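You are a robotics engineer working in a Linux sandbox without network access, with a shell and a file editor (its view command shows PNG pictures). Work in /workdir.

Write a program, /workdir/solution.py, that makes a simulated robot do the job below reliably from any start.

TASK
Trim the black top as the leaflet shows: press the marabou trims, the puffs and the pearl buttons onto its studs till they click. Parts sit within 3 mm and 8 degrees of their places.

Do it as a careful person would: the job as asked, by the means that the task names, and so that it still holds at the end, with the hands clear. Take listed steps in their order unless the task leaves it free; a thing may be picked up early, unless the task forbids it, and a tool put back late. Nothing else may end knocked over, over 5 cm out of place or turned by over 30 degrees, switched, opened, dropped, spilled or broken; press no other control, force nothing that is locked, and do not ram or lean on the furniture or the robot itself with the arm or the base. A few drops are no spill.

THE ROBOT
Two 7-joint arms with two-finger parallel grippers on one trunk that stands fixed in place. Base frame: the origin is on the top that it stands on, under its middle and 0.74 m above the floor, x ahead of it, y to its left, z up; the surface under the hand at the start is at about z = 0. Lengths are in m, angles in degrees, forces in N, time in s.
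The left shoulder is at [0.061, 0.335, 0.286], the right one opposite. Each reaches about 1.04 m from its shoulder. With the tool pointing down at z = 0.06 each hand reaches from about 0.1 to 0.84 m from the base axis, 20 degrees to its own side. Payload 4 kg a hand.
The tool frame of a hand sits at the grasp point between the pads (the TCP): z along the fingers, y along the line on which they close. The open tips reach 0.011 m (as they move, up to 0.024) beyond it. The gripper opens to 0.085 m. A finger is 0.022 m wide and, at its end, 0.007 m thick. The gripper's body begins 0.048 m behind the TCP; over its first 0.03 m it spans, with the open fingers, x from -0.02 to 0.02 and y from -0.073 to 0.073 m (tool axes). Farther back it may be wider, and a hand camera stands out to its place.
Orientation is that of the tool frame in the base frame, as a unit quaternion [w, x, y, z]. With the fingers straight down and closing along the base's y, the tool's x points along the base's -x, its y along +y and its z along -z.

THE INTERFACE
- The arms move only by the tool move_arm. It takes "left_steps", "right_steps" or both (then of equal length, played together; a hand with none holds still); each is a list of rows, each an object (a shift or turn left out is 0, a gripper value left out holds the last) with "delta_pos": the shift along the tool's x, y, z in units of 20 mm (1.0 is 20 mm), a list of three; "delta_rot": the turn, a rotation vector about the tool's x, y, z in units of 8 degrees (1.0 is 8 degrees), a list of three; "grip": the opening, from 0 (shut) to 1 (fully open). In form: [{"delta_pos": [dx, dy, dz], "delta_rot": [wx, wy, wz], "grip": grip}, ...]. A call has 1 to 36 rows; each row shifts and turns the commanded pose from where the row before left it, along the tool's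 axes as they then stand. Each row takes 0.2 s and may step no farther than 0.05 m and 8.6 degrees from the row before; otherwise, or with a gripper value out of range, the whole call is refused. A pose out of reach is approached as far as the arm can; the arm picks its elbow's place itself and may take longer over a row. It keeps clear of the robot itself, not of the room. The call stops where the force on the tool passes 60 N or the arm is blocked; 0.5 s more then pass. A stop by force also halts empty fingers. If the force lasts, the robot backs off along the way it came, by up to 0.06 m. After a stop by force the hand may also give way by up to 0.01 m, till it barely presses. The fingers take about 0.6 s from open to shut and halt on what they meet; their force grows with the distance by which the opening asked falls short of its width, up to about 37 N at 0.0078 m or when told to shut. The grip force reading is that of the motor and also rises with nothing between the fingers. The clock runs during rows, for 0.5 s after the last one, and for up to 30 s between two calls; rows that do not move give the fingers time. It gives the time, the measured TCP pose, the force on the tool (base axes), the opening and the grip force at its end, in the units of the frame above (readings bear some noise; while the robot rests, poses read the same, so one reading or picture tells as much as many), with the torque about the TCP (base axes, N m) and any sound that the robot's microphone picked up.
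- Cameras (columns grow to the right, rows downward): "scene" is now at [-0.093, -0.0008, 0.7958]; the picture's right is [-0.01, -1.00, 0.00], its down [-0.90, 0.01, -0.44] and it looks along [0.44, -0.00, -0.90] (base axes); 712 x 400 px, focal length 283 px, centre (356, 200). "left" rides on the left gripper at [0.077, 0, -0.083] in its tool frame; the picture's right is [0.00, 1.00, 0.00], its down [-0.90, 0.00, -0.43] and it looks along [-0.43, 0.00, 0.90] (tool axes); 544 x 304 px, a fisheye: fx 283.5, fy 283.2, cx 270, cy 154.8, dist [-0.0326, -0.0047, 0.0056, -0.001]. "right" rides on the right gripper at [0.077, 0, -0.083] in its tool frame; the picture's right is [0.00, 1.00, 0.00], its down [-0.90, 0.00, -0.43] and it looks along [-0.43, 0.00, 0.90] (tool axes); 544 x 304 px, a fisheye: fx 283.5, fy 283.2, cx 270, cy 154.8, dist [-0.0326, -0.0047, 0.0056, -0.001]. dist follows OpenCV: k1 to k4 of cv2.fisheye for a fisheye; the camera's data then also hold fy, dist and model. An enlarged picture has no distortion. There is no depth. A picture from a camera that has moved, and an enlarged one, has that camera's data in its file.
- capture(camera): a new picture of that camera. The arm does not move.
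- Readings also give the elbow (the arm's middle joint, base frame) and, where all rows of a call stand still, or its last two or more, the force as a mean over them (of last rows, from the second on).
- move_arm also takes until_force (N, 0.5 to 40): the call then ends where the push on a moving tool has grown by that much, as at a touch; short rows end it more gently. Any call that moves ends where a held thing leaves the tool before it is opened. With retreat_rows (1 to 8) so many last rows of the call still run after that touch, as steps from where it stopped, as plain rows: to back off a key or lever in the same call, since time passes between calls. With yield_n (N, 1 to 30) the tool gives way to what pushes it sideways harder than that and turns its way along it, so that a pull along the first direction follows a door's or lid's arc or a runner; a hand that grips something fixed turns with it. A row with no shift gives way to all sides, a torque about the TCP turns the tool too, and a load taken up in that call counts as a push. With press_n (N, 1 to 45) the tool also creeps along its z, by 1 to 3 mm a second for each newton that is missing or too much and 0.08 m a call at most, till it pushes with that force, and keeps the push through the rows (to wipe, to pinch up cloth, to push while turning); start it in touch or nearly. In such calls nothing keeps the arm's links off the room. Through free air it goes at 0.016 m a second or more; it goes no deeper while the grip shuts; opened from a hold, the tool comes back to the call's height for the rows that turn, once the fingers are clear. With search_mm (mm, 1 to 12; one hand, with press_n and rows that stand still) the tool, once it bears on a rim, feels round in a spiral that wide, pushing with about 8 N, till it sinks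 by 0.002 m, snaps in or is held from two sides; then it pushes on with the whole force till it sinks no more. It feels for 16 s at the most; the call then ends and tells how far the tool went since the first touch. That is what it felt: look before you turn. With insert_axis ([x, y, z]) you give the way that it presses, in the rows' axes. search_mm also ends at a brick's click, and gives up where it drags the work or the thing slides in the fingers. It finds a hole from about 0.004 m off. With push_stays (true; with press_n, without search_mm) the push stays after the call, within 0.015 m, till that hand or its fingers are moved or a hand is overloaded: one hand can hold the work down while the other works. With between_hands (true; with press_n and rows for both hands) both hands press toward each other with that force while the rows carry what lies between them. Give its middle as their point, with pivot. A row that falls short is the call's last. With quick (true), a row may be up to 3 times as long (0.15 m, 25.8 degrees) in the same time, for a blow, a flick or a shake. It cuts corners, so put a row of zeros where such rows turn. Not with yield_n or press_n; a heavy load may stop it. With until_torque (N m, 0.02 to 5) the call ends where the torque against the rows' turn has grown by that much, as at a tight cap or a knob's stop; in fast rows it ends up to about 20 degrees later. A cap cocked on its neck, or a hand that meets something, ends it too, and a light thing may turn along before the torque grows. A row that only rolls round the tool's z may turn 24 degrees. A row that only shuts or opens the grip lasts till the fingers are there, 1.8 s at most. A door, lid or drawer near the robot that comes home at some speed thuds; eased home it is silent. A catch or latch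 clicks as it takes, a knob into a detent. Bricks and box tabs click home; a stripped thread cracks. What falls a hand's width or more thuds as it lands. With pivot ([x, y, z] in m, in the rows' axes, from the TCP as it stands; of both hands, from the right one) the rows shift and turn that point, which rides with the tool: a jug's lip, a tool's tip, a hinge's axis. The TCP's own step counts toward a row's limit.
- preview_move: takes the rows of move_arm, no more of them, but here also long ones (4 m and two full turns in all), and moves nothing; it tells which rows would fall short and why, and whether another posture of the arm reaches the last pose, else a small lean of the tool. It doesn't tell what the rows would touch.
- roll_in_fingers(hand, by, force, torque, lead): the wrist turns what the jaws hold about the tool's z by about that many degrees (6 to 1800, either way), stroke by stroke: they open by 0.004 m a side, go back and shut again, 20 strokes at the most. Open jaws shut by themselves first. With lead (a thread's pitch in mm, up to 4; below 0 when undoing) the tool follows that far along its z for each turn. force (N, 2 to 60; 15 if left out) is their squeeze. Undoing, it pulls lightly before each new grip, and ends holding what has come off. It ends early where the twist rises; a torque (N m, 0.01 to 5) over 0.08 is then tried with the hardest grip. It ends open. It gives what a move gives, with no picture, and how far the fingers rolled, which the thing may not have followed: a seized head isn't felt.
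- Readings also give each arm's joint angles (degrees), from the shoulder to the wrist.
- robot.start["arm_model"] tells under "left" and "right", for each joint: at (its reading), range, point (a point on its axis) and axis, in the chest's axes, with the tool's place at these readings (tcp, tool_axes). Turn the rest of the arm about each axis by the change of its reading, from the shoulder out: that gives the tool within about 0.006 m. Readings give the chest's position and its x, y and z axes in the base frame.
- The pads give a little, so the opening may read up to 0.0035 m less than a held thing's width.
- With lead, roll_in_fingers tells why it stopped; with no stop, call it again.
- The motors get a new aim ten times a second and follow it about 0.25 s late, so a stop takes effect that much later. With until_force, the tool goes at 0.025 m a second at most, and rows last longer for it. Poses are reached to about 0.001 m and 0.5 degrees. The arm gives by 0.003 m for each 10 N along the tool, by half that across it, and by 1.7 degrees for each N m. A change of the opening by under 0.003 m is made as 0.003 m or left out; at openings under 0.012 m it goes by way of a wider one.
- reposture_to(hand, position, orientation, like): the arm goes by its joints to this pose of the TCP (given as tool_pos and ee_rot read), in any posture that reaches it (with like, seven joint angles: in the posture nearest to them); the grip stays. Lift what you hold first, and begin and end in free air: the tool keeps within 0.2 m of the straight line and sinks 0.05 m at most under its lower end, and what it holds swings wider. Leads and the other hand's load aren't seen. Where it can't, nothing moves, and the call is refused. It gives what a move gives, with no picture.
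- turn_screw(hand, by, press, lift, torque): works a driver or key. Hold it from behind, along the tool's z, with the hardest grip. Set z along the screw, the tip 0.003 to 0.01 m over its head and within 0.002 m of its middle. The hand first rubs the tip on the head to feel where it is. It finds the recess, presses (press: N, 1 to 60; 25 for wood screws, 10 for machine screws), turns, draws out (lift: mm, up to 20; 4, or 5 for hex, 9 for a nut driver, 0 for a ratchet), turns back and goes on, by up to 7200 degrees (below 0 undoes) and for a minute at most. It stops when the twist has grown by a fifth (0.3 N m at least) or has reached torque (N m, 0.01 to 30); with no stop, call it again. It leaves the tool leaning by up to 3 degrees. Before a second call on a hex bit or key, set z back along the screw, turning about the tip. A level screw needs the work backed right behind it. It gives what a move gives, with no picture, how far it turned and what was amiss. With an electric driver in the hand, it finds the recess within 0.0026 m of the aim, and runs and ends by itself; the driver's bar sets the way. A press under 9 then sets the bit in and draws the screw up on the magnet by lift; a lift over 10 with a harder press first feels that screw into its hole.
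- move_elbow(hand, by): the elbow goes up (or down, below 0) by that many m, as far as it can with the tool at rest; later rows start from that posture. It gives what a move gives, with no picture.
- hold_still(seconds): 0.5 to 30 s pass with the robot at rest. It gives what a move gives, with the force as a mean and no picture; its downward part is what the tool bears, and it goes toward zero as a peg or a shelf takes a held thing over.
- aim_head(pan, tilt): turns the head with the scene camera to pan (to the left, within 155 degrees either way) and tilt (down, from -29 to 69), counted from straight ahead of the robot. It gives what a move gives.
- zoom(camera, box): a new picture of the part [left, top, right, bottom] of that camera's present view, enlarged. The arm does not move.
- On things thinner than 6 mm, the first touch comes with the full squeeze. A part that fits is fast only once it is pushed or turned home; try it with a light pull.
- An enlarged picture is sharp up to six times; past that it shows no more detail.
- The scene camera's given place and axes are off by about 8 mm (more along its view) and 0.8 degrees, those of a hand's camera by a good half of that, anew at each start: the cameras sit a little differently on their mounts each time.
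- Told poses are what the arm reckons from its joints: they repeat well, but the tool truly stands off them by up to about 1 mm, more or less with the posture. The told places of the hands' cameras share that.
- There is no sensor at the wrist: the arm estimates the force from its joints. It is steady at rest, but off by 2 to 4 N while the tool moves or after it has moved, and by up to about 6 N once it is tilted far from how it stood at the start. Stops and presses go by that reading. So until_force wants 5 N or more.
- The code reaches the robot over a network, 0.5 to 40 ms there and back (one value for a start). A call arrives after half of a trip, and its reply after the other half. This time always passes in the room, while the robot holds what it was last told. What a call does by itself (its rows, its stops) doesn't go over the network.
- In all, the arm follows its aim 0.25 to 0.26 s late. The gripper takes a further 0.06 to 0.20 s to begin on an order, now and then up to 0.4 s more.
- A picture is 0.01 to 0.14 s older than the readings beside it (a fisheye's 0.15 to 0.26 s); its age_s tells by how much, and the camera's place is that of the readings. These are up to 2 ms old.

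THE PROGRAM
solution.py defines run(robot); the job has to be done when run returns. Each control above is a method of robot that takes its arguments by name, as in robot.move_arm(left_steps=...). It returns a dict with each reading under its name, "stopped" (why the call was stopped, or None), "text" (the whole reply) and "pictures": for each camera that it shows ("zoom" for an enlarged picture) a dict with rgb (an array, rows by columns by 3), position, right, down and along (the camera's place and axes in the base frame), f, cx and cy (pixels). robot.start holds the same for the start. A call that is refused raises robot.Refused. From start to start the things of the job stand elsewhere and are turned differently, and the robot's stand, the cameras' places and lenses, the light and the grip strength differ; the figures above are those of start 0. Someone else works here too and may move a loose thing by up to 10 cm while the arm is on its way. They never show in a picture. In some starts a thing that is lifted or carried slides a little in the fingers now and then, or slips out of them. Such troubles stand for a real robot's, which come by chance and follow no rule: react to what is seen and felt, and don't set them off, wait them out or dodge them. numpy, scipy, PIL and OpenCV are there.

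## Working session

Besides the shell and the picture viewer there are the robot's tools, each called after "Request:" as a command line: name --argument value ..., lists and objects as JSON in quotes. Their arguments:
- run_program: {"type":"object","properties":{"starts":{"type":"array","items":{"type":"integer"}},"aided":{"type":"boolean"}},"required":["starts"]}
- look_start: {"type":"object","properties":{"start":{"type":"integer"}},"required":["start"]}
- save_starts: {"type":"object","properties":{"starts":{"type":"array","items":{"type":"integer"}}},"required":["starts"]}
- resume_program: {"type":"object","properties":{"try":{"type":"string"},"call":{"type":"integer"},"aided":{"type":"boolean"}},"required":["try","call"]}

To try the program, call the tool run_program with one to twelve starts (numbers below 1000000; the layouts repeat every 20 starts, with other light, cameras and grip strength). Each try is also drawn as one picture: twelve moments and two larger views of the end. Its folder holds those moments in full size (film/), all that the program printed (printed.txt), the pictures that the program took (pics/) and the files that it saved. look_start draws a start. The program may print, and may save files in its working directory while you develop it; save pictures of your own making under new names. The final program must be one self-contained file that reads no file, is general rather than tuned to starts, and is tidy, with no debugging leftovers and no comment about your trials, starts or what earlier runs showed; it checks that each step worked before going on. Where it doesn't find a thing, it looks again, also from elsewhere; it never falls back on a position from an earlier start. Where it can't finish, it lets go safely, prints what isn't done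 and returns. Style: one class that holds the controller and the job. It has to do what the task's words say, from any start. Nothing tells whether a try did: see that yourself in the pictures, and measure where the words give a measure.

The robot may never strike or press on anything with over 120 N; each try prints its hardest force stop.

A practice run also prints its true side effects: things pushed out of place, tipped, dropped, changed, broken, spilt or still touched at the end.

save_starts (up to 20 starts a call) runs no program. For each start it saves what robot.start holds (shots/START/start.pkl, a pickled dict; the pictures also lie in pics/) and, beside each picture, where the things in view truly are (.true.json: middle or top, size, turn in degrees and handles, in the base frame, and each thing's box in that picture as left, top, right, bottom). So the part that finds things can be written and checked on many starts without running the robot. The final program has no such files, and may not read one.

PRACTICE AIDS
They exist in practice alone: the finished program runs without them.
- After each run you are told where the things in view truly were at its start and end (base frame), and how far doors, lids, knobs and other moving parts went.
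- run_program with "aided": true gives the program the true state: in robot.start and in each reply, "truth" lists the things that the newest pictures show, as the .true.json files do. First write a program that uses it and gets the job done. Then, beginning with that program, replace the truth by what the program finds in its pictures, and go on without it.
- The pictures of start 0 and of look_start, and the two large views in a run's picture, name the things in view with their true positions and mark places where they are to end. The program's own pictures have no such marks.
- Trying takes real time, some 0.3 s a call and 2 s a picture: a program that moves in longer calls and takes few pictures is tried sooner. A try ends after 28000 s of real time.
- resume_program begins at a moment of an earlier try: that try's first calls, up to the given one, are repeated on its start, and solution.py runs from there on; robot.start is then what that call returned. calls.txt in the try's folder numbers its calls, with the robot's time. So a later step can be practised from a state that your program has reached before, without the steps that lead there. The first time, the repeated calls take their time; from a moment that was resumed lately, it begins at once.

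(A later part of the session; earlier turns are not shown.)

```bash
cd /workdir; cat src/0_* src/1_* src/2_*
```

```text
"""Trims the black top: buttons, white trims, black trims and puffs, in the leaflet's order."""
import itertools
import re
from dataclasses import dataclass, replace
from types import SimpleNamespace

import cv2
import numpy as np
from scipy import ndimage
from scipy.optimize import least_squares
from scipy.spatial.transform import Rotation

HANDS = ("left", "right")
UP = np.array([0.0, 0.0, 1.0])

# The kit. The board's frame lies in the middle of the studs, x toward the straps.
ROW = (-0.155, -0.079, -0.038, 0.038, 0.079, 0.155)
STUDS = np.array([(0.0735, y) for y in ROW] + [(-0.1097, y) for y in ROW]
                 + [(0.0235, 0), (-0.0196, 0), (-0.0627, 0), (0.1385, -0.095), (0.1385, 0.095)])
PLACES = {"button": [(0.0235, 0), (-0.0196, 0), (-0.0627, 0)],
          "white trim": [(0.0735, -0.117), (0.0735, 0), (0.0735, 0.117)],
          "black trim": [(-0.1097, 0.117), (-0.1097, 0), (-0.1097, -0.117)],
          "puff": [(0.1385, -0.095), (0.1385, 0.095)]}
SEAT_Z = 0.0237  # the foot of a part that sits on its stud before it clicks
STUD_Z = 0.0225
STUD_RADIUS = 0.0065
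TOP_MIDDLE, TOP_HALF = np.array([-0.018, 0.0]), np.array([0.105, 0.175])

BOARD_MIDDLE, BOARD_HALF = np.array([0.015, 0.0]), np.array([0.149, 0.204])
BOARD_Z = 0.0215
CUP_MIDDLE, CUP_HALF = np.array([0.012, 0.089, BOARD_Z]), np.array([0.041, 0.059, 0.0135])
BRACKET_MIDDLE, BRACKET_HALF = np.array([-0.003, 0.218, 0.003]), np.array([0.013, 0.014, 0.004])
TABLE_FRONT, TABLE_RIGHT = -0.42, -0.6
LEAFLET_FOOT, LEAFLET_RIDGE = np.array([0.0965, 0.21, 0.0]), np.array([0.055, 0.21, 0.265])

# Each kind of part: half its length between the round ends, its outline as (radius, height), the height of its
# waist, how far above its foot the finger tips stay, where its sockets lie along it, the height at which it is
# carried, and the hand's leans before and after turning it when it has toppled.
TRIM = SimpleNamespace(
    half=0.045, radius=0.011, outline=((0.009, 0.001), (0.011, 0.006), (0.011, 0.011), (0.008, 0.016), (0.003, 0.019)),
    waist=0.008, spare=0.0035, sockets=(-0.038, 0.038), carry=0.048, leans=((22, 22),))
BUTTON = SimpleNamespace(
    half=0.0, radius=0.01, outline=((0.0096, 0.0), (0.0096, 0.0095), (0.004, 0.013)),
    body=((0.0098, 0.0), (0.0098, 0.0095)), cap=((0.008, 0.0095), (0.006, 0.0118), (0.002, 0.013)),
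    waist=0.005, spare=0.002, sockets=(0.0,), carry=0.046, leans=((40, 40), (30, 50), (50, 30), (20, 60)))
PUFF = SimpleNamespace(
    half=0.0, radius=0.017,
    outline=((0.011, 0.001), (0.016, 0.007), (0.017, 0.013), (0.015, 0.02), (0.01, 0.026), (0.004, 0.028)),
    body=((0.011, 0.002), (0.016, 0.007), (0.0175, 0.014), (0.015, 0.021), (0.01, 0.026), (0.004, 0.028)),
    cap=((0.01, 0.0), (0.01, 0.002)),
    waist=0.012, spare=0.005, sockets=(0.0,), carry=0.057, leans=((45, 45), (35, 55), (55, 35), (25, 65), (38, 38)))
KINDS = {"button": BUTTON, "white trim": TRIM, "black trim": TRIM, "puff": PUFF}
# Weights of log red, green and blue by which each kind stands out from the table by about 4.
CONTRAST = {"button": (6, 0, -6), "white trim": (-32, 0, 32), "black trim": (-1, -1, -1), "puff": (12, -12, 0)}

# The robot.
MAST = (((0, 0, 0), (0, 0, 0.03), 0.058), ((0, 0, 0), (0, 0, 0.3), 0.04), ((-0.02, 0, 0.3), (-0.12, 0, 0.8), 0.06))
FULL_GAP = 0.085
TIP = 0.024
WIDE = (-0.7, -0.55, 0.7, 0.3)
CLOSE = (-0.53, -0.55, 0.53, 0.53)
HAND_CAMERA = np.array([0.077, 0.0, -0.083])
HOVER = 0.075
RELEASE = 0.008
KEEP = 0.02
JOINT_MARGIN = np.radians([12, 6, 12, 3, 12, 6, 12])


@dataclass(eq=False)
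class Part:
    """A part, or a place for one: the middle of its foot, its heading, how much of it was seen, and its tilt.

    The tilt (None if unknown) is about the part's length, or toward the heading for a round part.
    """
    kind: str
    pos: np.ndarray
    yaw: float = 0.0
    whole: float = 1.0
    tilt: float = 0.0


def turn(axis, degrees):
    """Rotation matrix about the x, y or z axis."""
    return Rotation.from_euler(axis, degrees, degrees=True).as_matrix()


def pointing_down(yaw, pitch=0.0, roll=0.0):
    """Tool orientation; the hand's camera lies toward the heading `yaw`."""
    return turn("z", yaw) @ np.diag([1.0, -1.0, -1.0]) @ turn("y", pitch) @ turn("x", roll)


def heading(vector):
    return np.degrees(np.arctan2(vector[1], vector[0]))


def wrap(angle, period=360.0):
    return (angle + period / 2) % period - period / 2


def to_segment(points, a, b):
    """Distance of each point from the segment a-b."""
    a, b = np.asarray(a, float), np.asarray(b, float)
    share = np.clip((points - a) @ (b - a) / max((b - a) @ (b - a), 1e-12), 0, 1)
    return np.linalg.norm(points - a - share[..., None] * (b - a), axis=-1)


def beyond(excess):
    """Distance from a box, given by how far each coordinate lies beyond the box's faces."""
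    return np.linalg.norm(np.maximum(excess, 0), axis=-1) + np.minimum(excess.max(axis=-1), 0)


def corners(middle, half):
    return middle + np.array(list(itertools.product((-1, 1), repeat=len(half)))) * half


class TopTrimmer:
    def __init__(self, robot):
        self.robot = robot
        self.state = robot.start
        self.arms = {hand: self.read_arm_model(hand) for hand in HANDS}
        self.mount = {camera: np.zeros(6) for camera in HANDS + ("scene",)}
        self.board = None
        self.room = None
        self.scene_view = None
        self.table_tint = {}
        self.parts = []
        self.places = []
        self.placed = []
        self.overview = []
        self.before = []
        self.misses = []
        self.dropped = set()
        self.astray = False
        self.fast = False
        self.resting = {}

    # ------------------------------------------------------------------ kinematics

    def read_arm_model(self, hand):
        model = self.robot.start["arm_model"][hand]
        chest = np.array(self.robot.start["chest position"])
        chest_axes = np.array(self.robot.start["chest axes"]).T
        axes = np.array(model["axis"]) @ chest_axes.T
        axes /= np.linalg.norm(axes, axis=1)[:, None]
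        cross = np.array([np.cross(np.eye(3), axis) for axis in axes])
        points = np.array(model["point"]) @ chest_axes.T + chest
        tcp = chest_axes @ model["tcp"] + chest
        return SimpleNamespace(
            at=np.radians(model["at"]), limits=np.radians(model["range"]), axes=axes,
            cross=cross, cross2=cross @ cross, points=points, tcp=tcp,
            tool=chest_axes @ np.array(model["tool_axes"]).T,
            shoulder=np.r_[points[0, :2], points[1, 2]],
            upper=np.linalg.norm(points[3] - points[1]), fore=np.linalg.norm(points[5] - points[3]),
            wrist=np.linalg.norm(tcp - points[5]))

    def forward(self, hand, q):
        """Tool position and orientation, and the joints' points and axes."""
        arm = self.arms[hand]
        change = (q - arm.at)[:, None, None]
        turns = np.eye(3) + np.sin(change) * arm.cross + (1 - np.cos(change)) * arm.cross2
        rot, shift = np.eye(3), np.zeros(3)
        points, axes = np.empty((7, 3)), np.empty((7, 3))
        for i in range(7):
            points[i], axes[i] = rot @ arm.points[i] + shift, rot @ arm.axes[i]
            rot = rot @ turns[i]
            shift = points[i] - rot @ arm.points[i]
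        return rot @ arm.tcp + shift, rot @ arm.tool, points, axes

    def follow(self, hand, q, pos, rot, rounds=6):
        """The joints after the least motion from q to a nearby pose, or None if out of range."""
        for _ in range(rounds):
            now, now_rot, points, axes = self.forward(hand, q)
            error = np.r_[pos - now, cv2.Rodrigues(rot @ now_rot.T)[0].ravel()]
            if np.linalg.norm(error) < 1e-3:
                limits = self.arms[hand].limits
                inside = (q > limits[:, 0] + JOINT_MARGIN) & (q < limits[:, 1] - JOINT_MARGIN)
                return q if inside.all() else None
            jacobian = np.vstack([np.cross(axes, now - points).T, axes.T])
            step = jacobian.T @ np.linalg.solve(jacobian @ jacobian.T + 1e-6 * np.eye(6), error)
            q = q + step * min(1.0, 0.3 / np.abs(step).max())
        return None

    def posture(self, hand, pos, rot):
        """Joints for a tool pose with the elbow up, or None if there are none."""
        arm = self.arms[hand]
        reach = pos - arm.wrist * rot[:, 2] - arm.shoulder
        span = np.linalg.norm(reach)
        if not arm.upper - arm.fore + 0.1 < span < arm.upper + arm.fore - 0.012:
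            return None
        bearing = np.arctan2(reach[1], reach[0])
        outward = np.array([np.cos(bearing), np.sin(bearing), 0.0])
        q = np.zeros(7)
        q[0] = bearing * arm.axes[0, 2]
        q[1] = np.arccos(reach[2] / span) - np.arccos(
            (arm.upper ** 2 + span ** 2 - arm.fore ** 2) / (2 * arm.upper * span))
        q[3] = np.arccos((span ** 2 - arm.upper ** 2 - arm.fore ** 2) / (2 * arm.upper * arm.fore))
        q[5] = np.pi - np.arctan2(rot[:, 2] @ outward, -rot[2, 2]) - q[1] - q[3]
        _, unrolled, _, axes = self.forward(hand, q)
        q[6] = np.arctan2(np.cross(unrolled[:, 0], rot[:, 0]) @ axes[6], unrolled[:, 0] @ rot[:, 0])
        return self.follow(hand, q, pos, rot, rounds=14)

    def joints(self, hand):
        return np.radians(self.state[hand + "_joint angles"])

    def pose(self, hand):
        w, x, y, z = self.state[hand + "_ee_rot"]
        return np.array(self.state[hand + "_tool_pos"]), Rotation.from_quat([x, y, z, w]).as_matrix()

    def gap(self, hand):
        return self.state[hand + "_finger_gap"]

    # ------------------------------------------------------------------ clearances

    @staticmethod
    def hand_balls(pos, rot, gap):
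        """Balls (x, y, z, radius) that cover the gripper, its camera and the wrist."""
        half = gap / 2
        side = [(x, half + 0.004, z, 0.004) for x in (-0.007, 0.007) for z in (0.020, 0.011)]
        side += [(x, y, z, r) for x in (-0.007, 0.007) for y, z, r in (
            (half + 0.011, 0.0, 0.008), (half + 0.026, -0.02, 0.012), (0.052 + 0.12 * gap, -0.05, 0.013))]
        side += [(0, 0.046, -0.072, 0.022), (0.05, 0.022, -0.16, 0.028)]
        middle = [(0, 0, -0.07, 0.03), (0, 0, -0.10, 0.04), (0, 0, -0.13, 0.04), (0, 0, -0.17, 0.042),
                  (0, 0, -0.21, 0.042), (0.083, 0, -0.097, 0.028), (0.05, 0, -0.11, 0.025)]
        balls = np.array(side + [(x, -y, z, r) for x, y, z, r in side] + middle)
        balls[:, :3] = balls[:, :3] @ rot.T + pos
        return balls

    def arm_balls(self, hand, q):
        """Balls that cover the upper arm, and those that cover the forearm."""
        pos, _, points, _ = self.forward(hand, q)
        upper = np.linspace(np.r_[points[1], 0.06], np.r_[points[3], 0.06], 9)
        fore = np.linspace(np.r_[points[3], 0.055], np.r_[points[5], 0.05], 7)
        wrist = np.r_[0.8 * points[5] + 0.2 * pos, 0.048]
        return upper, np.vstack([fore, wrist])

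    def robot_balls(self, hand, q):
        """Balls that cover one arm in posture q."""
        return np.vstack([*self.arm_balls(hand, q), self.hand_balls(*self.forward(hand, q)[:2], self.gap(hand))])

    def leaflet_clearance(self, points):
        """Distance of each point from the leaflet, a wedge that leans back toward the wall."""
        x, y, yaw = self.room.leaflet
        local = (points - [x, y, 0.0]) @ turn("z", yaw)
        slope = LEAFLET_RIDGE - LEAFLET_FOOT * [-1, 1, 1]
        before = (local - LEAFLET_RIDGE) @ [-slope[2], 0, slope[0]] / np.linalg.norm(slope)
        return beyond(np.stack([np.abs(local[..., 1]) - LEAFLET_FOOT[1],
                                np.maximum(before, local[..., 2] - LEAFLET_RIDGE[2])], axis=-1))

    def room_clearance(self, points):
        """Distance of each point from the walls, the leaflet, the head's mast and the arms' bases."""
        room = self.room
        leaflet = self.leaflet_clearance(points)
        bases = [to_segment(points, arm.shoulder * [1, 1, 0], arm.shoulder) - 0.05 for arm in self.arms.values()]
        mast = [to_segment(points, a, b) - radius for a, b, radius in MAST]
        return np.minimum.reduce([room.back - points[:, 0], room.left - points[:, 1], leaflet, *bases, *mast])

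    def clearance(self, hand, q, gap, other):
        """The least room that an arm has in posture q; `other` are the other arm's balls."""
        pos, rot, _, _ = self.forward(hand, q)
        upper, fore = self.arm_balls(hand, q)
        gripper = self.hand_balls(pos, rot, gap)
        balls = np.vstack([upper[4:], fore, gripper])
        gaps = [(self.room_clearance(balls[:, :3]) - balls[:, 3]).min()]
        for ours, theirs, keep in ((balls, other, 0.03), (gripper, upper, 0.0)):
            apart = np.linalg.norm(ours[:, None, :3] - theirs[:, :3], axis=2) - ours[:, 3:] - theirs[:, 3]
            gaps.append(apart.min() - keep)
        return min(gaps)

    def nearer_hands(self, spot):
        return sorted(HANDS, key=lambda hand: np.linalg.norm(self.arms[hand].shoulder - spot))

    @staticmethod
    def other(hand):
        return HANDS[1 - HANDS.index(hand)]

    # ------------------------------------------------------------------ motion

    def call(self, control, **arguments):
        """Runs a control, and listens for a stud that snaps shut or pops open."""
        self.state = getattr(self.robot, control)(**arguments)
        heard = " ".join(line for line in self.state["text"].splitlines() if line.startswith("heard"))
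        for sound in re.findall("snap|click|pop", heard):
            self.fast = sound != "pop"
        return self.state

    def play(self, hand, rows, **options):
        """Plays rows; returns why they were stopped, or None."""
        for first in range(0, len(rows), 36):
            if self.call("move_arm", **{hand + "_steps": rows[first:first + 36]}, **options)["stopped"]:
                return self.state["stopped"]
        return None

    @staticmethod
    def line(start, end, step=0.03, degrees=7.0):
        """Poses along the straight way between two poses, without the first."""
        rotvec = Rotation.from_matrix(start[1].T @ end[1]).as_rotvec()
        count = int(np.ceil(max(np.linalg.norm(end[0] - start[0]) / step,
                                np.degrees(np.linalg.norm(rotvec)) / degrees, 1)))
        return [(start[0] + (end[0] - start[0]) * share, start[1] @ Rotation.from_rotvec(rotvec * share).as_matrix())
                for share in np.arange(1, count + 1) / count]

    def rows(self, hand, poses):
        """The rows that lead from the present pose through these."""
        poses = [self.pose(hand)] + poses
        return [{"delta_pos": (a[1].T @ (b[0] - a[0]) / 0.02).tolist(),
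                 "delta_rot": (Rotation.from_matrix(a[1].T @ b[1]).as_rotvec(degrees=True) / 8).tolist()}
                for a, b in zip(poses, poses[1:])]

    def move(self, hand, pos, rot, step=0.03, **options):
        return self.play(hand, self.rows(hand, self.line(self.pose(hand), (pos, rot), step)), **options)

    def feel(self, hand, pos, rot, step=0.001):
        """Moves toward a pose till the tool meets something; returns whether it did.

        The force reading wanders, so a stop counts only once the tool gets no farther.
        """
        last = None
        while self.move(hand, pos, rot, step, until_force=5):
            here = self.pose(hand)[0]
            if np.linalg.norm(self.state[hand + "_wrist_force"]) > 10 or (
                    last is not None and np.linalg.norm(here - last) < 0.0007):
                return True
            last = here
        return False

    def set_gap(self, hand, gap):
        self.play(hand, [{"grip": float(np.clip(gap / FULL_GAP, 0, 1))}])

    def trace(self, hand, q, poses, gap, keep, load=None):
        """The posture of an arm that has followed poses from posture q; None if it can't with `keep` to spare.

        `load` are points of a held part in the tool's frame; with one, more room is kept away from the way's ends.
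        """
        for pos, rot in poses:
            extra = 0.0
            if load is not None:
                extra = 0.2 * min(np.linalg.norm((pos - end[0])[:2]) for end in (poses[0], poses[-1]))
                if self.room_clearance(load @ rot.T + pos).min() < min(extra - 0.002, KEEP):
                    return None
            q = self.follow(hand, q, pos, rot)
            if q is None or self.clearance(hand, q, gap, self.resting[self.other(hand)]) < min(keep + extra, KEEP):
                return None
        return q

    def swing_clearance(self, hand, start, end, other):
        """The least clearance on the way from one posture to another, joint by joint."""
        count = int(np.abs(end - start).max() / 0.06) + 2
        least = np.inf
        for q in np.linspace(start, end, count)[1:]:
            lowest = self.hand_balls(*self.forward(hand, q)[:2], self.gap(hand))[:, 2].min()
            least = min(least, self.clearance(hand, q, self.gap(hand), other), lowest - 0.03)
            if least < 0:
                break
        return least

    def swing_routes(self, hand, start, goal):
        """Series of postures that may lead from one to another: straight, through high ones, through scattered ones."""
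        yield [goal]
        highs = [self.posture(hand, self.arms[hand].shoulder + [radius, 0, -0.05], pointing_down(0))
                 for radius in (0.36, 0.28)]
        middle = (start[0] + goal[0]) / 2
        for high, bearings in itertools.product(highs, (
                (middle, middle), (start[0], goal[0]), (start[0], start[0]), (goal[0], goal[0]), (0.0, 0.0))):
            yield [np.r_[bearing, high[1:6], q[6]] for bearing, q in zip(bearings, (start, goal))] + [goal]
        limits, chance = self.arms[hand].limits, np.random.default_rng(0)
        for _ in range(300):
            shares = chance.random((2, 7))
            vias = [np.r_[q[0], highs[0][1:6], q[6]] * share + q * (1 - share) for q, share in zip((start, goal), shares)]
            vias = np.clip(vias + chance.normal(0, 0.2, (2, 7)), limits[:, 0] + JOINT_MARGIN, limits[:, 1] - JOINT_MARGIN)
            yield [*vias, goal]

    def swing(self, hand, goal):
        """Takes an empty hand to a posture by its joints."""
        start, other = self.joints(hand), self.robot_balls(self.other(hand), self.joints(self.other(hand)))
        wanted = min([0.025] + [0.8 * self.clearance(hand, q, self.gap(hand), other) for q in (start, goal)])
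        for route in self.swing_routes(hand, start, goal):
            if all(self.swing_clearance(hand, a, b, other) >= wanted for a, b in zip([start] + route, route)):
                for q in route:
                    self.reposture(hand, q)
                return
        raise RuntimeError(f"the {hand} arm finds no way")

    def reposture(self, hand, q):
        """Goes to a posture, in halves if the whole way is refused."""
        pos, rot, _, _ = self.forward(hand, q)
        x, y, z, w = Rotation.from_matrix(rot).as_quat()
        try:
            self.call("reposture_to", hand=hand, position=pos.tolist(), orientation=[w, x, y, z],
                      like=np.degrees(q).tolist())
        except self.robot.Refused as refusal:
            if np.abs(q - self.joints(hand)).max() < 0.6:
                raise RuntimeError(f"the {hand} arm can't take a posture: {refusal}") from None
            self.reposture(hand, (q + self.joints(hand)) / 2)
            self.reposture(hand, q)
        if self.state["stopped"]:
            raise RuntimeError(f"the {hand} arm was stopped on its way")

    def note(self, text):
        print(f"[{self.state['t']:6.1f} s] {text}")

    def attempt(self, step, *arguments):
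        """Does a step; returns whether it went through, and tells why if it didn't."""
        try:
            step(*arguments)
        except (RuntimeError, self.robot.Refused) as mishap:
            self.note(mishap)
            return False
        return True
```

```bash
cd /workdir; cat src/3_* src/4_*
```

```text
    # ------------------------------------------------------------------ cameras

    def make_view(self, camera, picture):
        """A pinhole picture, with what is needed to measure in it."""
        return SimpleNamespace(
            camera=camera, rgb=picture["rgb"], position=np.array(picture["position"]), f=picture["f"],
            axes=np.column_stack([picture["right"], picture["down"], picture["along"]]),
            centre=np.array([picture["cx"], picture["cy"]]) - 0.5,
            tools={hand: (*self.pose(hand), self.gap(hand)) for hand in HANDS},
            joints={hand: self.joints(hand) for hand in HANDS})

    def look(self, camera, window=None):
        """A new picture; `window` is (left, top, right, bottom) in focal lengths from the centre."""
        if camera in HANDS:
            self.call("hold_still", seconds=0.5)  # a hand's picture lags behind the readings
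        if window is None:
            return self.make_view(camera, self.robot.capture(camera=camera)["pictures"][camera])
        lens = self.robot.start["pictures"][camera]
        height, width = lens["rgb"].shape[:2]
        box = np.clip(np.multiply(window, lens["f"]) + [lens["cx"], lens["cy"]] * 2, 0, [width, height] * 2)
        reply = self.robot.zoom(camera=camera, box=[int(edge) for edge in box])
        return self.make_view(camera, reply["pictures"]["zoom"])

    def scene_look(self, points):
        """An enlarged picture from the head that holds these points."""
        view = self.scene_view
        spread = (self.project(view, points) - view.centre) / view.f
        return self.look("scene", np.r_[spread.min(axis=0), spread.max(axis=0)])

    def camera_pose(self, view, mount=None):
        """The told pose of a camera, corrected for how it sits on its mount."""
        mount = self.mount[view.camera] if mount is None else mount
        return view.position + view.axes @ mount[:3], view.axes @ cv2.Rodrigues(mount[3:])[0]

    def project(self, view, points):
        position, axes = self.camera_pose(view)
        local = (points - position) @ axes
        return view.centre + view.f * local[..., :2] / np.maximum(local[..., 2:], 1e-3)

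    def on_level(self, view, pixels, z, mount=None):
        """Where the rays through these pixels meet the level z."""
        position, axes = self.camera_pose(view, mount)
        flat = (pixels - view.centre) / view.f
        rays = flat @ axes[:, :2].T + axes[:, 2]
        return position + rays * (z - position[2]) / np.minimum(rays[..., 2:], -1e-3)

    def sample(self, view, image, points):
        """The image's values at these points of the room; NaN outside it."""
        pixels = self.project(view, points).astype(np.float32)
        return cv2.remap(image, pixels, None, cv2.INTER_LINEAR, borderValue=(np.nan,) * 4)

    @staticmethod
    def brightness(view):
        return np.log(view.rgb.astype(np.float32).mean(axis=2) + 8)

    # ------------------------------------------------------------------ the board

    def from_board(self, points, z=0.0, board=None):
        """Points (x, y) of the board's frame in the base frame, at height z."""
        x, y, yaw = self.board if board is None else board
        return np.asarray(points) @ turn("z", yaw)[:, :2].T + [x, y, z]

    def to_board(self, points):
        return (points - [*self.board[:2], 0.0]) @ turn("z", self.board[2])

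    def spot_top(self, view):
        """The rough pose of the black top: a dark oblong with a light border."""
        cell = 0.005
        xs, ys = np.arange(-0.1, 0.85, cell), np.arange(-0.75, 0.75, cell)
        grid = np.stack(np.meshgrid(xs, ys, [STUD_Z], indexing="ij"), axis=-1)[:, :, 0]
        bright = self.sample(view, self.brightness(view), grid)
        bright = np.nan_to_num(bright, nan=float(np.nanmedian(bright)))
        span = np.arange(-48, 49) * cell
        best = (0.0, None)
        for yaw in range(-30, 31, 3):
            local = np.stack(np.meshgrid(span, span, indexing="ij"), axis=-1) @ turn("z", yaw)[:2, :2]
            outside = np.max(np.abs(local - TOP_MIDDLE) - TOP_HALF, axis=-1)
            inner, border = outside < -0.005, (outside > 0.005) & (outside < 0.03)
            kernel = (border / border.sum() - inner / inner.sum()).astype(np.float32)
            contrast = cv2.filter2D(bright, -1, kernel)
            i, j = np.unravel_index(contrast.argmax(), contrast.shape)
            best = max(best, (contrast[i, j], (xs[i], ys[j], yaw)), key=lambda entry: entry[0])
        return np.array(best[1]) if best[0] > 0.5 else None

    def find_studs(self, view):
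        """The pixels of the bright discs on the dark cloth."""
        cell = 0.0005
        xs, ys = np.arange(-0.17, 0.19, cell), np.arange(-0.22, 0.22, cell)
        grid = self.from_board(np.stack(np.meshgrid(xs, ys, indexing="ij"), axis=-1), STUD_Z)
        bright = self.sample(view, cv2.GaussianBlur(self.brightness(view), (0, 0), 0.7), grid)
        unseen = np.isnan(bright)
        bright[unseen] = 0
        raised = bright - cv2.morphologyEx(bright, cv2.MORPH_OPEN, np.ones((37, 37), np.uint8))
        labels, _ = ndimage.label(raised > 0.4)
        found = []
        for index, box in enumerate(ndimage.find_objects(labels), 1):
            blob = labels[box] == index
            if not 18 < min(blob.shape) <= max(blob.shape) < 44 or ndimage.binary_dilation(unseen[box]).any():
                continue
            blob &= raised[box] > 0.55 * np.median(raised[box][blob])
            hull = cv2.convexHull(np.argwhere(blob).astype(np.float32))
            moments = cv2.moments(hull)
            radius = np.sqrt(moments["m00"] / np.pi)
            if abs(radius * cell / STUD_RADIUS - 1) > 0.25 or cv2.minEnclosingCircle(hull)[1] > 1.16 * radius:
                continue
            middle = np.array([moments["m10"], moments["m01"]]) / moments["m00"] + [box[0].start, box[1].start]
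            found.append(self.from_board(middle * cell + [xs[0], ys[0]], STUD_Z))
        return self.project(view, np.array(found).reshape(-1, 3))

    def match_studs(self, view, reach):
        """The pixels of the studs in view, and which studs they are; the board may be `reach` off."""
        pixels = self.find_studs(view)
        seen = self.on_level(view, pixels, STUD_Z)[:, :2]
        best = (0.0, np.zeros(len(seen), bool), np.zeros(len(seen), int))
        for twist in (0.0, -1.5, 1.5, -3.0, 3.0) if reach > 0.01 else (0.0,):
            offsets = seen[:, None] - self.from_board(STUDS, board=self.board + [0, 0, twist])[:, :2]
            for shift in offsets[np.linalg.norm(offsets, axis=2) < reach]:
                misses = np.linalg.norm(offsets - shift, axis=2)
                votes = np.maximum(1 - (misses.min(axis=1) / min(reach, 0.008)) ** 2, 0)
                if votes.sum() > best[0]:
                    best = (votes.sum(), votes > 0, misses.argmin(axis=1))
        return pixels[best[1]], best[2][best[1]]

    def fit_studs(self, sightings, free_mount=True, free_board=True):
        """Fits the board's pose and the camera's mount to studs; returns them and the scatter."""
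        spread = np.r_[[0.008] * 3, [0.015] * 3] if free_mount else np.full(6, 1e-6)
        spread = np.r_[spread, [0.1, 0.1, 20.0] if free_board else [1e-6] * 3]
        guess = np.r_[self.mount[sightings[0][0].camera], self.board]

        def misses(change):
            x = guess + change * spread
            return np.concatenate([
                (self.on_level(view, pixels, STUD_Z, x[:6]) - self.from_board(STUDS[which], STUD_Z, x[6:]))[:, :2]
                for view, pixels, which in sightings]).ravel()

        change = least_squares(lambda c: np.r_[misses(c) / 0.0008, c], np.zeros(9), loss="soft_l1").x
        fitted = guess + change * spread
        return fitted[:6], fitted[6:], np.sqrt(np.mean(misses(change) ** 2))

    def find_board(self):
        """Finds the board from the head, turning the head if it isn't in view."""
        view = self.make_view("scene", self.robot.start["pictures"]["scene"])
        for aim in (None, (0, 60), (25, 55), (-25, 55), (0, 45)):
            if aim:
                self.call("aim_head", pan=aim[0], tilt=aim[1])
                view = self.look("scene")
            self.scene_view, self.board = view, self.spot_top(view)
            if self.board is None:
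                continue
            close = self.scene_look(self.from_board(STUDS * 1.4, STUD_Z))
            pixels, which = self.match_studs(close, 0.03)
            if len(which) >= 9:
                self.board = self.fit_studs([(close, pixels, which)], free_mount=False)[1]
                return
        raise RuntimeError("the top's studs can't be found")

    def calibrate(self, hand):
        """Looks at the studs from several sides, to learn the board's pose and the camera's mount."""
        sightings = []
        for swivel in (-115, 0, 115, 60, -60):
            pos = self.from_board((0.0, -0.06 * np.sin(np.radians(swivel))), 0.19)
            q = self.posture(hand, pos, pointing_down(heading(pos - self.arms[hand].shoulder) + swivel))
            if q is None or not self.attempt(self.swing, hand, q):
                continue
            view = self.look(hand, WIDE)
            pixels, which = self.match_studs(view, 0.04)
            if len(which) >= 6:
                sightings.append((view, pixels, which))
            if len(sightings) >= 3:
                mount, board, scatter = self.fit_studs(sightings)
                self.note(f"{hand} camera fitted to the studs within {scatter * 1000:.2f} mm")
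                if scatter < 0.0015:
                    self.mount[hand], self.board = mount, board
                    return sightings
        raise RuntimeError(f"the {hand} camera can't be fitted to the studs")

    def rest_posture(self, hand):
        """A posture well out to the hand's own side, as far as the wall allows."""
        side = 1 if hand == "left" else -1
        for bearing in range(55, -20, -5):
            pos = self.arms[hand].shoulder + turn("z", side * bearing) @ [0.33, 0, -0.05]
            q = self.posture(hand, pos, pointing_down(side * bearing))
            balls = np.vstack([self.arm_balls(hand, q)[1], self.hand_balls(*self.forward(hand, q)[:2], FULL_GAP)])
            if (self.room_clearance(balls[:, :3]) - balls[:, 3]).min() > 0.06:
                break
        return q

    def park(self, *hands):
        """Takes these arms to their rest, unless they are there."""
        for hand in hands:
            rest = self.rest_posture(hand)
            self.resting[hand] = self.robot_balls(hand, rest)
            if np.abs(self.joints(hand) - rest).max() > 0.03:
                self.swing(hand, rest)

    # ------------------------------------------------------------------ the room

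    def guess_room(self):
        """Until they are measured, the leaflet and the walls are taken to be close round the board."""
        leaflet = self.from_board((BOARD_MIDDLE[0] + BOARD_HALF[0] + LEAFLET_FOOT[0] + 0.01, 0.0))
        self.room = SimpleNamespace(leaflet=np.r_[leaflet[:2], self.board[2]],
                                    back=leaflet[0] + LEAFLET_FOOT[0], left=leaflet[1] + 0.6)

    def measure_leaflet(self, view):
        """Fits the light face of the leaflet to the picture by its top and side edges."""
        slope = LEAFLET_RIDGE - LEAFLET_FOOT * [-1, 1, 1]
        sides = [(LEAFLET_RIDGE * [1, side, 1] - share * slope, [0, side, 0])
                 for side in (-1, 1) for share in np.linspace(0.05, 0.9, 14)]
        ridge = [(LEAFLET_RIDGE * [1, share, 1], slope / np.linalg.norm(slope)) for share in np.linspace(-1, 1, 20)]
        edge, outward = (np.array(column, float) for column in zip(*sides, *ridge))
        bright = cv2.GaussianBlur(self.brightness(view), (0, 0), 1.0)
        x, y, yaw = self.room.leaflet
        shifts = np.array(list(itertools.product(np.arange(-0.03, 0.04, 0.002), np.arange(-0.06, 0.06, 0.002), [0])))
        best = (0.0, self.room.leaflet)
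        for twist in yaw + np.arange(-6, 7):
            inner, outer = (self.sample(view, bright, (edge + step * outward) @ turn("z", twist).T
                                        + [x, y, 0] + shifts[:, None]) for step in (-0.002, 0.002))
            score = np.clip(np.nan_to_num(inner - outer), -0.05, 0.2).mean(axis=1)
            if score.max() > best[0]:
                best = (score.max(), np.r_[shifts[score.argmax(), :2] + [x, y], twist])
        self.room.leaflet = best[1]

    def measure_walls(self, views):
        """The walls stand where the table's colour ends, behind the leaflet and to the left."""
        x, y, _ = self.room.leaflet
        across = np.arange(0.26, 0.55, 0.005)
        scans = {"back": (x + np.arange(0.03, 0.2, 0.002), np.r_[y - across, y + across], (0, 1, 2)),
                 "left": (y + np.arange(0.45, 0.8, 0.002), np.arange(x - 0.4, x + 0.05, 0.005), (1, 0, 2))}
        for wall, (out, along, order) in scans.items():
            grid = np.stack(np.meshgrid(out, along, [0.0], indexing="ij"), axis=-1)[:, :, 0][..., order]
            tints = []
            for view in views:
                tint = self.tints(view)[1]
                tint[self.robot_mask(view)] = np.nan
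                tints.append(self.sample(view, tint, grid))
            tint = np.hstack(tints)
            rise = tint[6:] - tint[:-6]
            rise = np.clip(np.nan_to_num(rise), -0.15, 0.15).sum(axis=1) / np.maximum(np.isfinite(rise).sum(axis=1), 20)
            if rise.max() > 0.03:
                top = np.maximum(rise - 0.7 * rise.max(), 0) * (np.abs(np.arange(len(rise)) - rise.argmax()) < 8)
                setattr(self.room, wall, np.average(out[3:-3], weights=top))

    def measure_room(self):
        """With both arms at rest: fits the head's camera to the studs, then finds leaflet and walls."""
        self.call("aim_head", pan=float(heading(self.board[:2] - self.scene_view.position[:2]) / 2), tilt=62)
        self.scene_view = self.look("scene")
        view = self.scene_look(np.vstack([self.from_board(STUDS * 1.4, STUD_Z),
                                          self.from_board([(0.38, 0.25), (0.38, -0.25)], 0.28)]))
        pixels, which = self.match_studs(view, 0.04)
        if len(which) >= 9:
            self.mount["scene"] = self.fit_studs([(view, pixels, which)], free_board=False)[0]
        self.measure_leaflet(view)
        self.measure_walls(self.table_views())

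    def table_views(self):
        """Enlarged pictures from the head of the table's two halves, and of the board."""
        areas = [[(x, side * y) for x in (-0.32, 0.42) for y in (-0.03, 0.68)] for side in (1, -1)]
        return [self.scene_look(self.from_board(area)) for area in areas + [corners(BOARD_MIDDLE, BOARD_HALF + 0.04)]]

    # ------------------------------------------------------------------ the parts

    @staticmethod
    def tints(view):
        """Redness and blueness of each pixel, and its brightness."""
        blur = 1.2 if view.camera in HANDS else 0.9
        red, green, blue = np.log(cv2.GaussianBlur(view.rgb.astype(np.float32), (0, 0), blur) + 6).transpose(2, 0, 1)
        return red - green, blue - green, cv2.GaussianBlur(view.rgb.astype(np.float32).mean(axis=2), (0, 0), 0.6)

    def finger_blocks(self, pos, rot, gap):
        """Convex blocks that cover the fingers and the palm, as the hand's own camera sees them."""
        half = gap / 2
        shapes = [[(0.012, half, half + 0.009, 0.025), (0.012, half - 0.001, half + 0.012, -0.016)],
                  [(0.008, half + 0.004, half + 0.016, 0.016), (0.015, half + 0.002, half + 0.032, -0.012)],
                  [(0.02, half + 0.002, half + 0.042, -0.014), (0.021, 0.012, 0.078, -0.05)],
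                  [(0.022, 0.0, 0.078, -0.047), (0.04, 0.0, 0.06, -0.075)]]
        return [np.array([(sign * x, side * y, z) for x, near, far, z in shape for y in (near, far) for sign in (-1, 1)])
                @ rot.T + pos for shape in shapes for side in (-1, 1)]

    def silhouette(self, view, blocks):
        """The pixels that these convex blocks cover."""
        mask = np.zeros(view.rgb.shape[:2], np.uint8)
        position, axes = self.camera_pose(view)
        for block in blocks:
            depth = (block - position) @ axes[:, 2] - 0.02
            ahead, behind = block[depth > 0], block[depth <= 0]
            if len(ahead):
                share = depth[depth > 0][:, None] / (depth[depth > 0][:, None] - depth[depth <= 0])
                cuts = ahead[:, None] + share[..., None] * (behind - ahead[:, None])
                pixels = self.project(view, np.vstack([ahead, cuts.reshape(-1, 3)]))
                cv2.fillConvexPoly(mask, cv2.convexHull(np.clip(pixels, -2e4, 2e4).round().astype(np.int32)), 1)
        return mask > 0

    def robot_mask(self, view):
        """The pixels in which the robot or the leaflet may be seen."""
        x, y, yaw = self.room.leaflet
        wedge = np.vstack([corners(0, LEAFLET_FOOT + 0.004), LEAFLET_RIDGE * [1, 1.02, 1.02],
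                           LEAFLET_RIDGE * [1, -1.02, 1.02]])
        blocks = [wedge @ turn("z", yaw).T + [x, y, 0]]
        ring = np.array([(np.cos(a), np.sin(a), 0) for a in np.radians(np.arange(0, 360, 30))])
        posts = [(arm.shoulder * [1, 1, 0], arm.shoulder, 0.053) for arm in self.arms.values()]
        posts += MAST[:2 + (view.camera != "scene")]
        blocks += [np.vstack([a + ring * radius, b + ring * radius]) for a, b, radius in posts]
        balls = []
        for hand, (pos, rot, gap) in view.tools.items():
            balls += self.arm_balls(hand, view.joints[hand])
            if hand == view.camera:
                blocks += self.finger_blocks(pos, rot, gap)
            else:
                balls.append(self.hand_balls(pos, rot, gap) + [0, 0, 0, 0.01])
        for ball in np.vstack(balls):
            ray = ball[:3] - view.position
            facing = Rotation.align_vectors([ray / np.linalg.norm(ray)], [UP])[0].as_matrix()
            blocks.append(ball[:3] + ring @ facing.T * ball[3] * 1.1)
        return self.silhouette(view, blocks)

    def board_blocks(self):
        """The board and its two brackets."""
        boxes = [corners(np.r_[BOARD_MIDDLE, BOARD_Z / 2], np.r_[BOARD_HALF + 0.004, BOARD_Z / 2])]
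        boxes += [corners(BRACKET_MIDDLE * [1, side, 1], BRACKET_HALF + 0.002) for side in (-1, 1)]
        return [self.from_board(box[:, :2]) + box * UP for box in boxes]

    def on_table(self, points, margin=0.0):
        """Whether these points lie over the table."""
        local = self.to_board(points)
        return ((points[..., 0] < self.room.back - margin) & (points[..., 1] < self.room.left - margin)
                & (local[..., 0] > TABLE_FRONT + margin) & (local[..., 1] > TABLE_RIGHT + margin))

    def read_colours(self, view):
        """Adds to a view each kind's pixels, told against the table's colour, and the pixels that hide the table."""
        if hasattr(view, "masks"):
            return
        red, blue, bright = self.tints(view)
        spots = self.on_level(view, np.indices(bright.shape)[::-1].transpose(1, 2, 0), 0.0)
        view.hidden = self.robot_mask(view) | ~self.on_table(spots, 0.003)
        view.board = self.silhouette(view, self.board_blocks())
        bare = ~view.hidden & ~view.board & self.on_table(spots, 0.02)
        if bare.mean() > 0.05 or view.camera not in self.table_tint:
            bare &= bright > 0.6 * np.percentile(bright[bare], 80)
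            self.table_tint[view.camera] = [np.median(channel[bare]) for channel in (red, blue, bright)]
        table_red, table_blue, table_bright = self.table_tint[view.camera]
        ground = cv2.medianBlur(bright.astype(np.uint8), 41)
        pearl = (bright > 1.12 * ground) & (view.camera == "scene")
        red, blue, bright = red - table_red, blue - table_blue, bright / table_bright
        gold = (blue - red < (-0.12 if view.camera == "scene" else -0.2)) & (blue < -0.08) & (bright > 0.1)
        view.masks = {"button": gold | (pearl & ndimage.binary_dilation(gold, iterations=10)),
                      "white trim": (blue - red > 0.06) & (red < 0.06) & (bright > 0.42),
                      "black trim": (bright < (0.33 if view.camera == "scene" else 0.25)) & (red < 0.12) & (blue > -0.1),
                      "puff": (red > 0.2) & (blue > 0.1)}

    @staticmethod
    def outline(part):
        """Points on a part's convex shape."""
        shape = KINDS[part.kind]
        angles = np.radians(np.arange(7.5, 360, 15))
        points = np.array([(radius * np.cos(a) + np.sign(np.cos(a)) * shape.half, radius * np.sin(a), z)
                           for radius, z in shape.outline for a in angles])
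        return points @ turn("z", part.yaw).T + part.pos

    def fit_part(self, view, kind, blob, hidden, z):
        """The part at height z whose outline matches a blob, or None."""
        pixels = np.argwhere(blob)[:, ::-1]
        hull = cv2.convexHull(pixels.astype(np.float32))[:, 0]
        flat = self.on_level(view, hull, z + KINDS[kind].waist)
        middle, (length, width), angle = cv2.minAreaRect(flat[:, :2].astype(np.float32))
        guess = np.r_[middle, np.radians(angle + 90 * (width > length))]
        angles = np.radians(np.arange(0, 360, 10))
        ways = np.column_stack([np.cos(angles), np.sin(angles)])
        outermost = hull[(hull @ ways.T).argmax(axis=0)]
        free = ~ndimage.binary_dilation(hidden, iterations=3, border_value=1)[tuple(outermost[:, ::-1].astype(int).T)]
        if free.mean() < 0.4:
            return None
        ways, extent = ways[free], (outermost * ways).sum(axis=1)[free] + 0.5
        shape = self.outline(Part(kind, np.zeros(3)))
        pixel = np.linalg.norm(flat.mean(axis=0) - view.position) / view.f

        def misses(x):
            points = shape @ cv2.Rodrigues(UP * x[2])[0].T + [x[0], x[1], z]
            reach = (self.project(view, points) @ ways.T).max(axis=0)
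            return np.r_[(reach - extent) * pixel, 2e-3 * (x[2] - guess[2])]

        fit = least_squares(misses, guess, loss="soft_l1", f_scale=0.001, x_scale=[1, 1, 20])
        misfit = np.sqrt(np.mean(fit.fun ** 2))
        allowed = pixel + (0.003 if kind in self.dropped else 0.0012)
        if misfit > allowed or len(pixels) < {"button": 0.0, "puff": 0.55}.get(kind, 0.7) * cv2.contourArea(hull):
            return None
        return Part(kind, np.r_[fit.x[:2], z], np.degrees(fit.x[2]) if KINDS[kind].half else 0.0, free.mean())

    def find_parts(self, view):
        """The parts in a picture that lie on the table."""
        self.read_colours(view)
        hidden = view.hidden | view.board
        found = []
        for kind, mask in view.masks.items():
            shape = KINDS[kind]
            tidy, span = (cv2.MORPH_CLOSE, 5) if kind == "button" else (cv2.MORPH_OPEN, 3)
            mask = cv2.morphologyEx((mask & ~hidden).astype(np.uint8), tidy, np.ones((span, span), np.uint8))
            labels, _ = ndimage.label(mask, np.ones((3, 3)))
            for index, box in enumerate(ndimage.find_objects(labels), 1):
                middle = self.on_level(view, np.array([(side.start + side.stop) / 2 for side in box[::-1]]), shape.waist)
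                size = np.hypot(*labels[box].shape) * np.linalg.norm(middle - view.position) / view.f
                if 0.4 < size / (2 * shape.radius + 2 * shape.half) < 3.0:
                    found.append(self.fit_part(view, kind, labels == index, hidden, 0.0))
        return [part for part in found if part]

    def shows(self, view, points):
        """Whether a picture shows these points near the table."""
        self.read_colours(view)
        covered = (view.hidden | view.board).astype(np.float32)
        ahead = (points - view.position) @ view.axes[:, 2] > 0.02
        return ahead & (self.sample(view, covered, points[None])[0] < 0.5) if len(points) else ahead

    def out_of_sight(self, points):
        return ~np.any([self.shows(view, points) for view in self.overview], axis=0)

    def note_parts(self, view):
        """Brings the list of loose parts up to date with a picture."""
        standing = [part for part in self.parts if part.tilt == 0]
        self.parts = [part for part in self.parts if self.shows(view, self.outline(part)).mean() < 0.9]
        for part in self.find_parts(view):
            if part.kind in self.dropped and not any(
                    other.kind == part.kind and np.linalg.norm(other.pos - part.pos) < 0.008 for other in standing):
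                part.tilt = None
            twins = [other for other in self.parts
                     if other.kind == part.kind and self.part_clearance(part.pos, other) < 0.004]
            if part.whole > 0.7 or not twins:
                self.parts = [other for other in self.parts if other not in twins] + [part]

    def loose(self, kind):
        return [part for part in self.parts if part.kind == kind]

    def survey(self):
        """Looks over the table from the head, with both arms out of the way."""
        self.park(*HANDS)
        self.overview = self.table_views()
        for view in self.overview:
            self.note_parts(view)

    def peer_at(self, spot):
        """A picture of a spot of the table from a hand's camera, or None if none gets a sight of it."""
        for pitch, hand in itertools.product((10, 30, -15), self.nearer_hands(spot)):
            options = []
            for yaw in range(0, 360, 30):
                rot = pointing_down(yaw, pitch)
                eye = spot - rot @ [-0.06, 0, 0.31]
                q = self.posture(hand, eye - rot @ HAND_CAMERA, rot)
                if q is not None and self.room_clearance(np.linspace(spot, eye, 8)[1:]).min() > 0.01:
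                    room = self.clearance(hand, q, self.gap(hand), self.resting[self.other(hand)])
                    options += [(abs(q[0]) + abs(q[6]), yaw, q)] if room > 0.03 and abs(q[0]) < 2.0 else []
            if options:
                self.park(self.other(hand))
                if self.attempt(self.swing, hand, min(options)[2]):
                    return self.look(hand, WIDE)
        return None

    def search(self, kind):
        """Looks for a part with the hands, wherever the head can't see."""
        cells = self.from_board(list(itertools.product(np.arange(-0.39, 0.37, 0.03), np.arange(-0.57, 0.63, 0.03))))
        cells = cells[self.on_table(cells, 0.01) & (self.room_clearance(cells) > 0.012) & self.out_of_sight(cells)
                      & (self.off_board(cells) > 0.015)]
        while len(cells) and not self.loose(kind):
            near = np.linalg.norm(cells[:, None] - cells, axis=2) < 0.08
            choice = (near.sum(axis=1) / (np.linalg.norm(cells[:, :2] - self.board[:2], axis=1) + 0.05) ** 3).argmax()
            view = self.peer_at(cells[choice])
            done = np.linalg.norm(cells - cells[choice], axis=1) < 0.04
            if view:
                self.note_parts(view)
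                done |= self.shows(view, cells)
            cells = cells[~done]

    def off_board(self, points):
        """How far these points lie outside the board, seen from above."""
        return beyond(np.abs(self.to_board(points)[..., :2] - BOARD_MIDDLE) - BOARD_HALF)

    def held_ends(self, view, part):
        """How far each end of a part lies from where it should, along its heading; NaN where it isn't seen."""
        facing = turn("z", part.yaw)
        middle = part.pos + UP * KINDS[part.kind].waist
        along = (self.on_level(view, self.project(view, self.outline(part)), middle[2]) - middle) @ facing[:, 0]
        image = np.log(view.rgb.astype(np.float32) + 6) @ np.float32(CONTRAST[part.kind])
        outward = np.arange(-0.007, 0.0071, 0.0002)
        ends = []
        for end in (along.max(), along.min()):
            grid = np.stack(np.meshgrid(end + np.sign(end) * outward, np.linspace(-0.003, 0.003, 25), [0.0],
                                        indexing="ij"), axis=-1)[:, :, 0]
            profile = self.sample(view, image, grid @ facing.T + middle).mean(axis=1)
            fall = np.nan_to_num(-10 * ndimage.gaussian_filter1d(profile, 4, order=1, mode="nearest"))
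            ends.append(np.sign(end) * outward[fall.argmax()] if fall.max() > 1.2 else np.nan)
        return np.array(ends)
```

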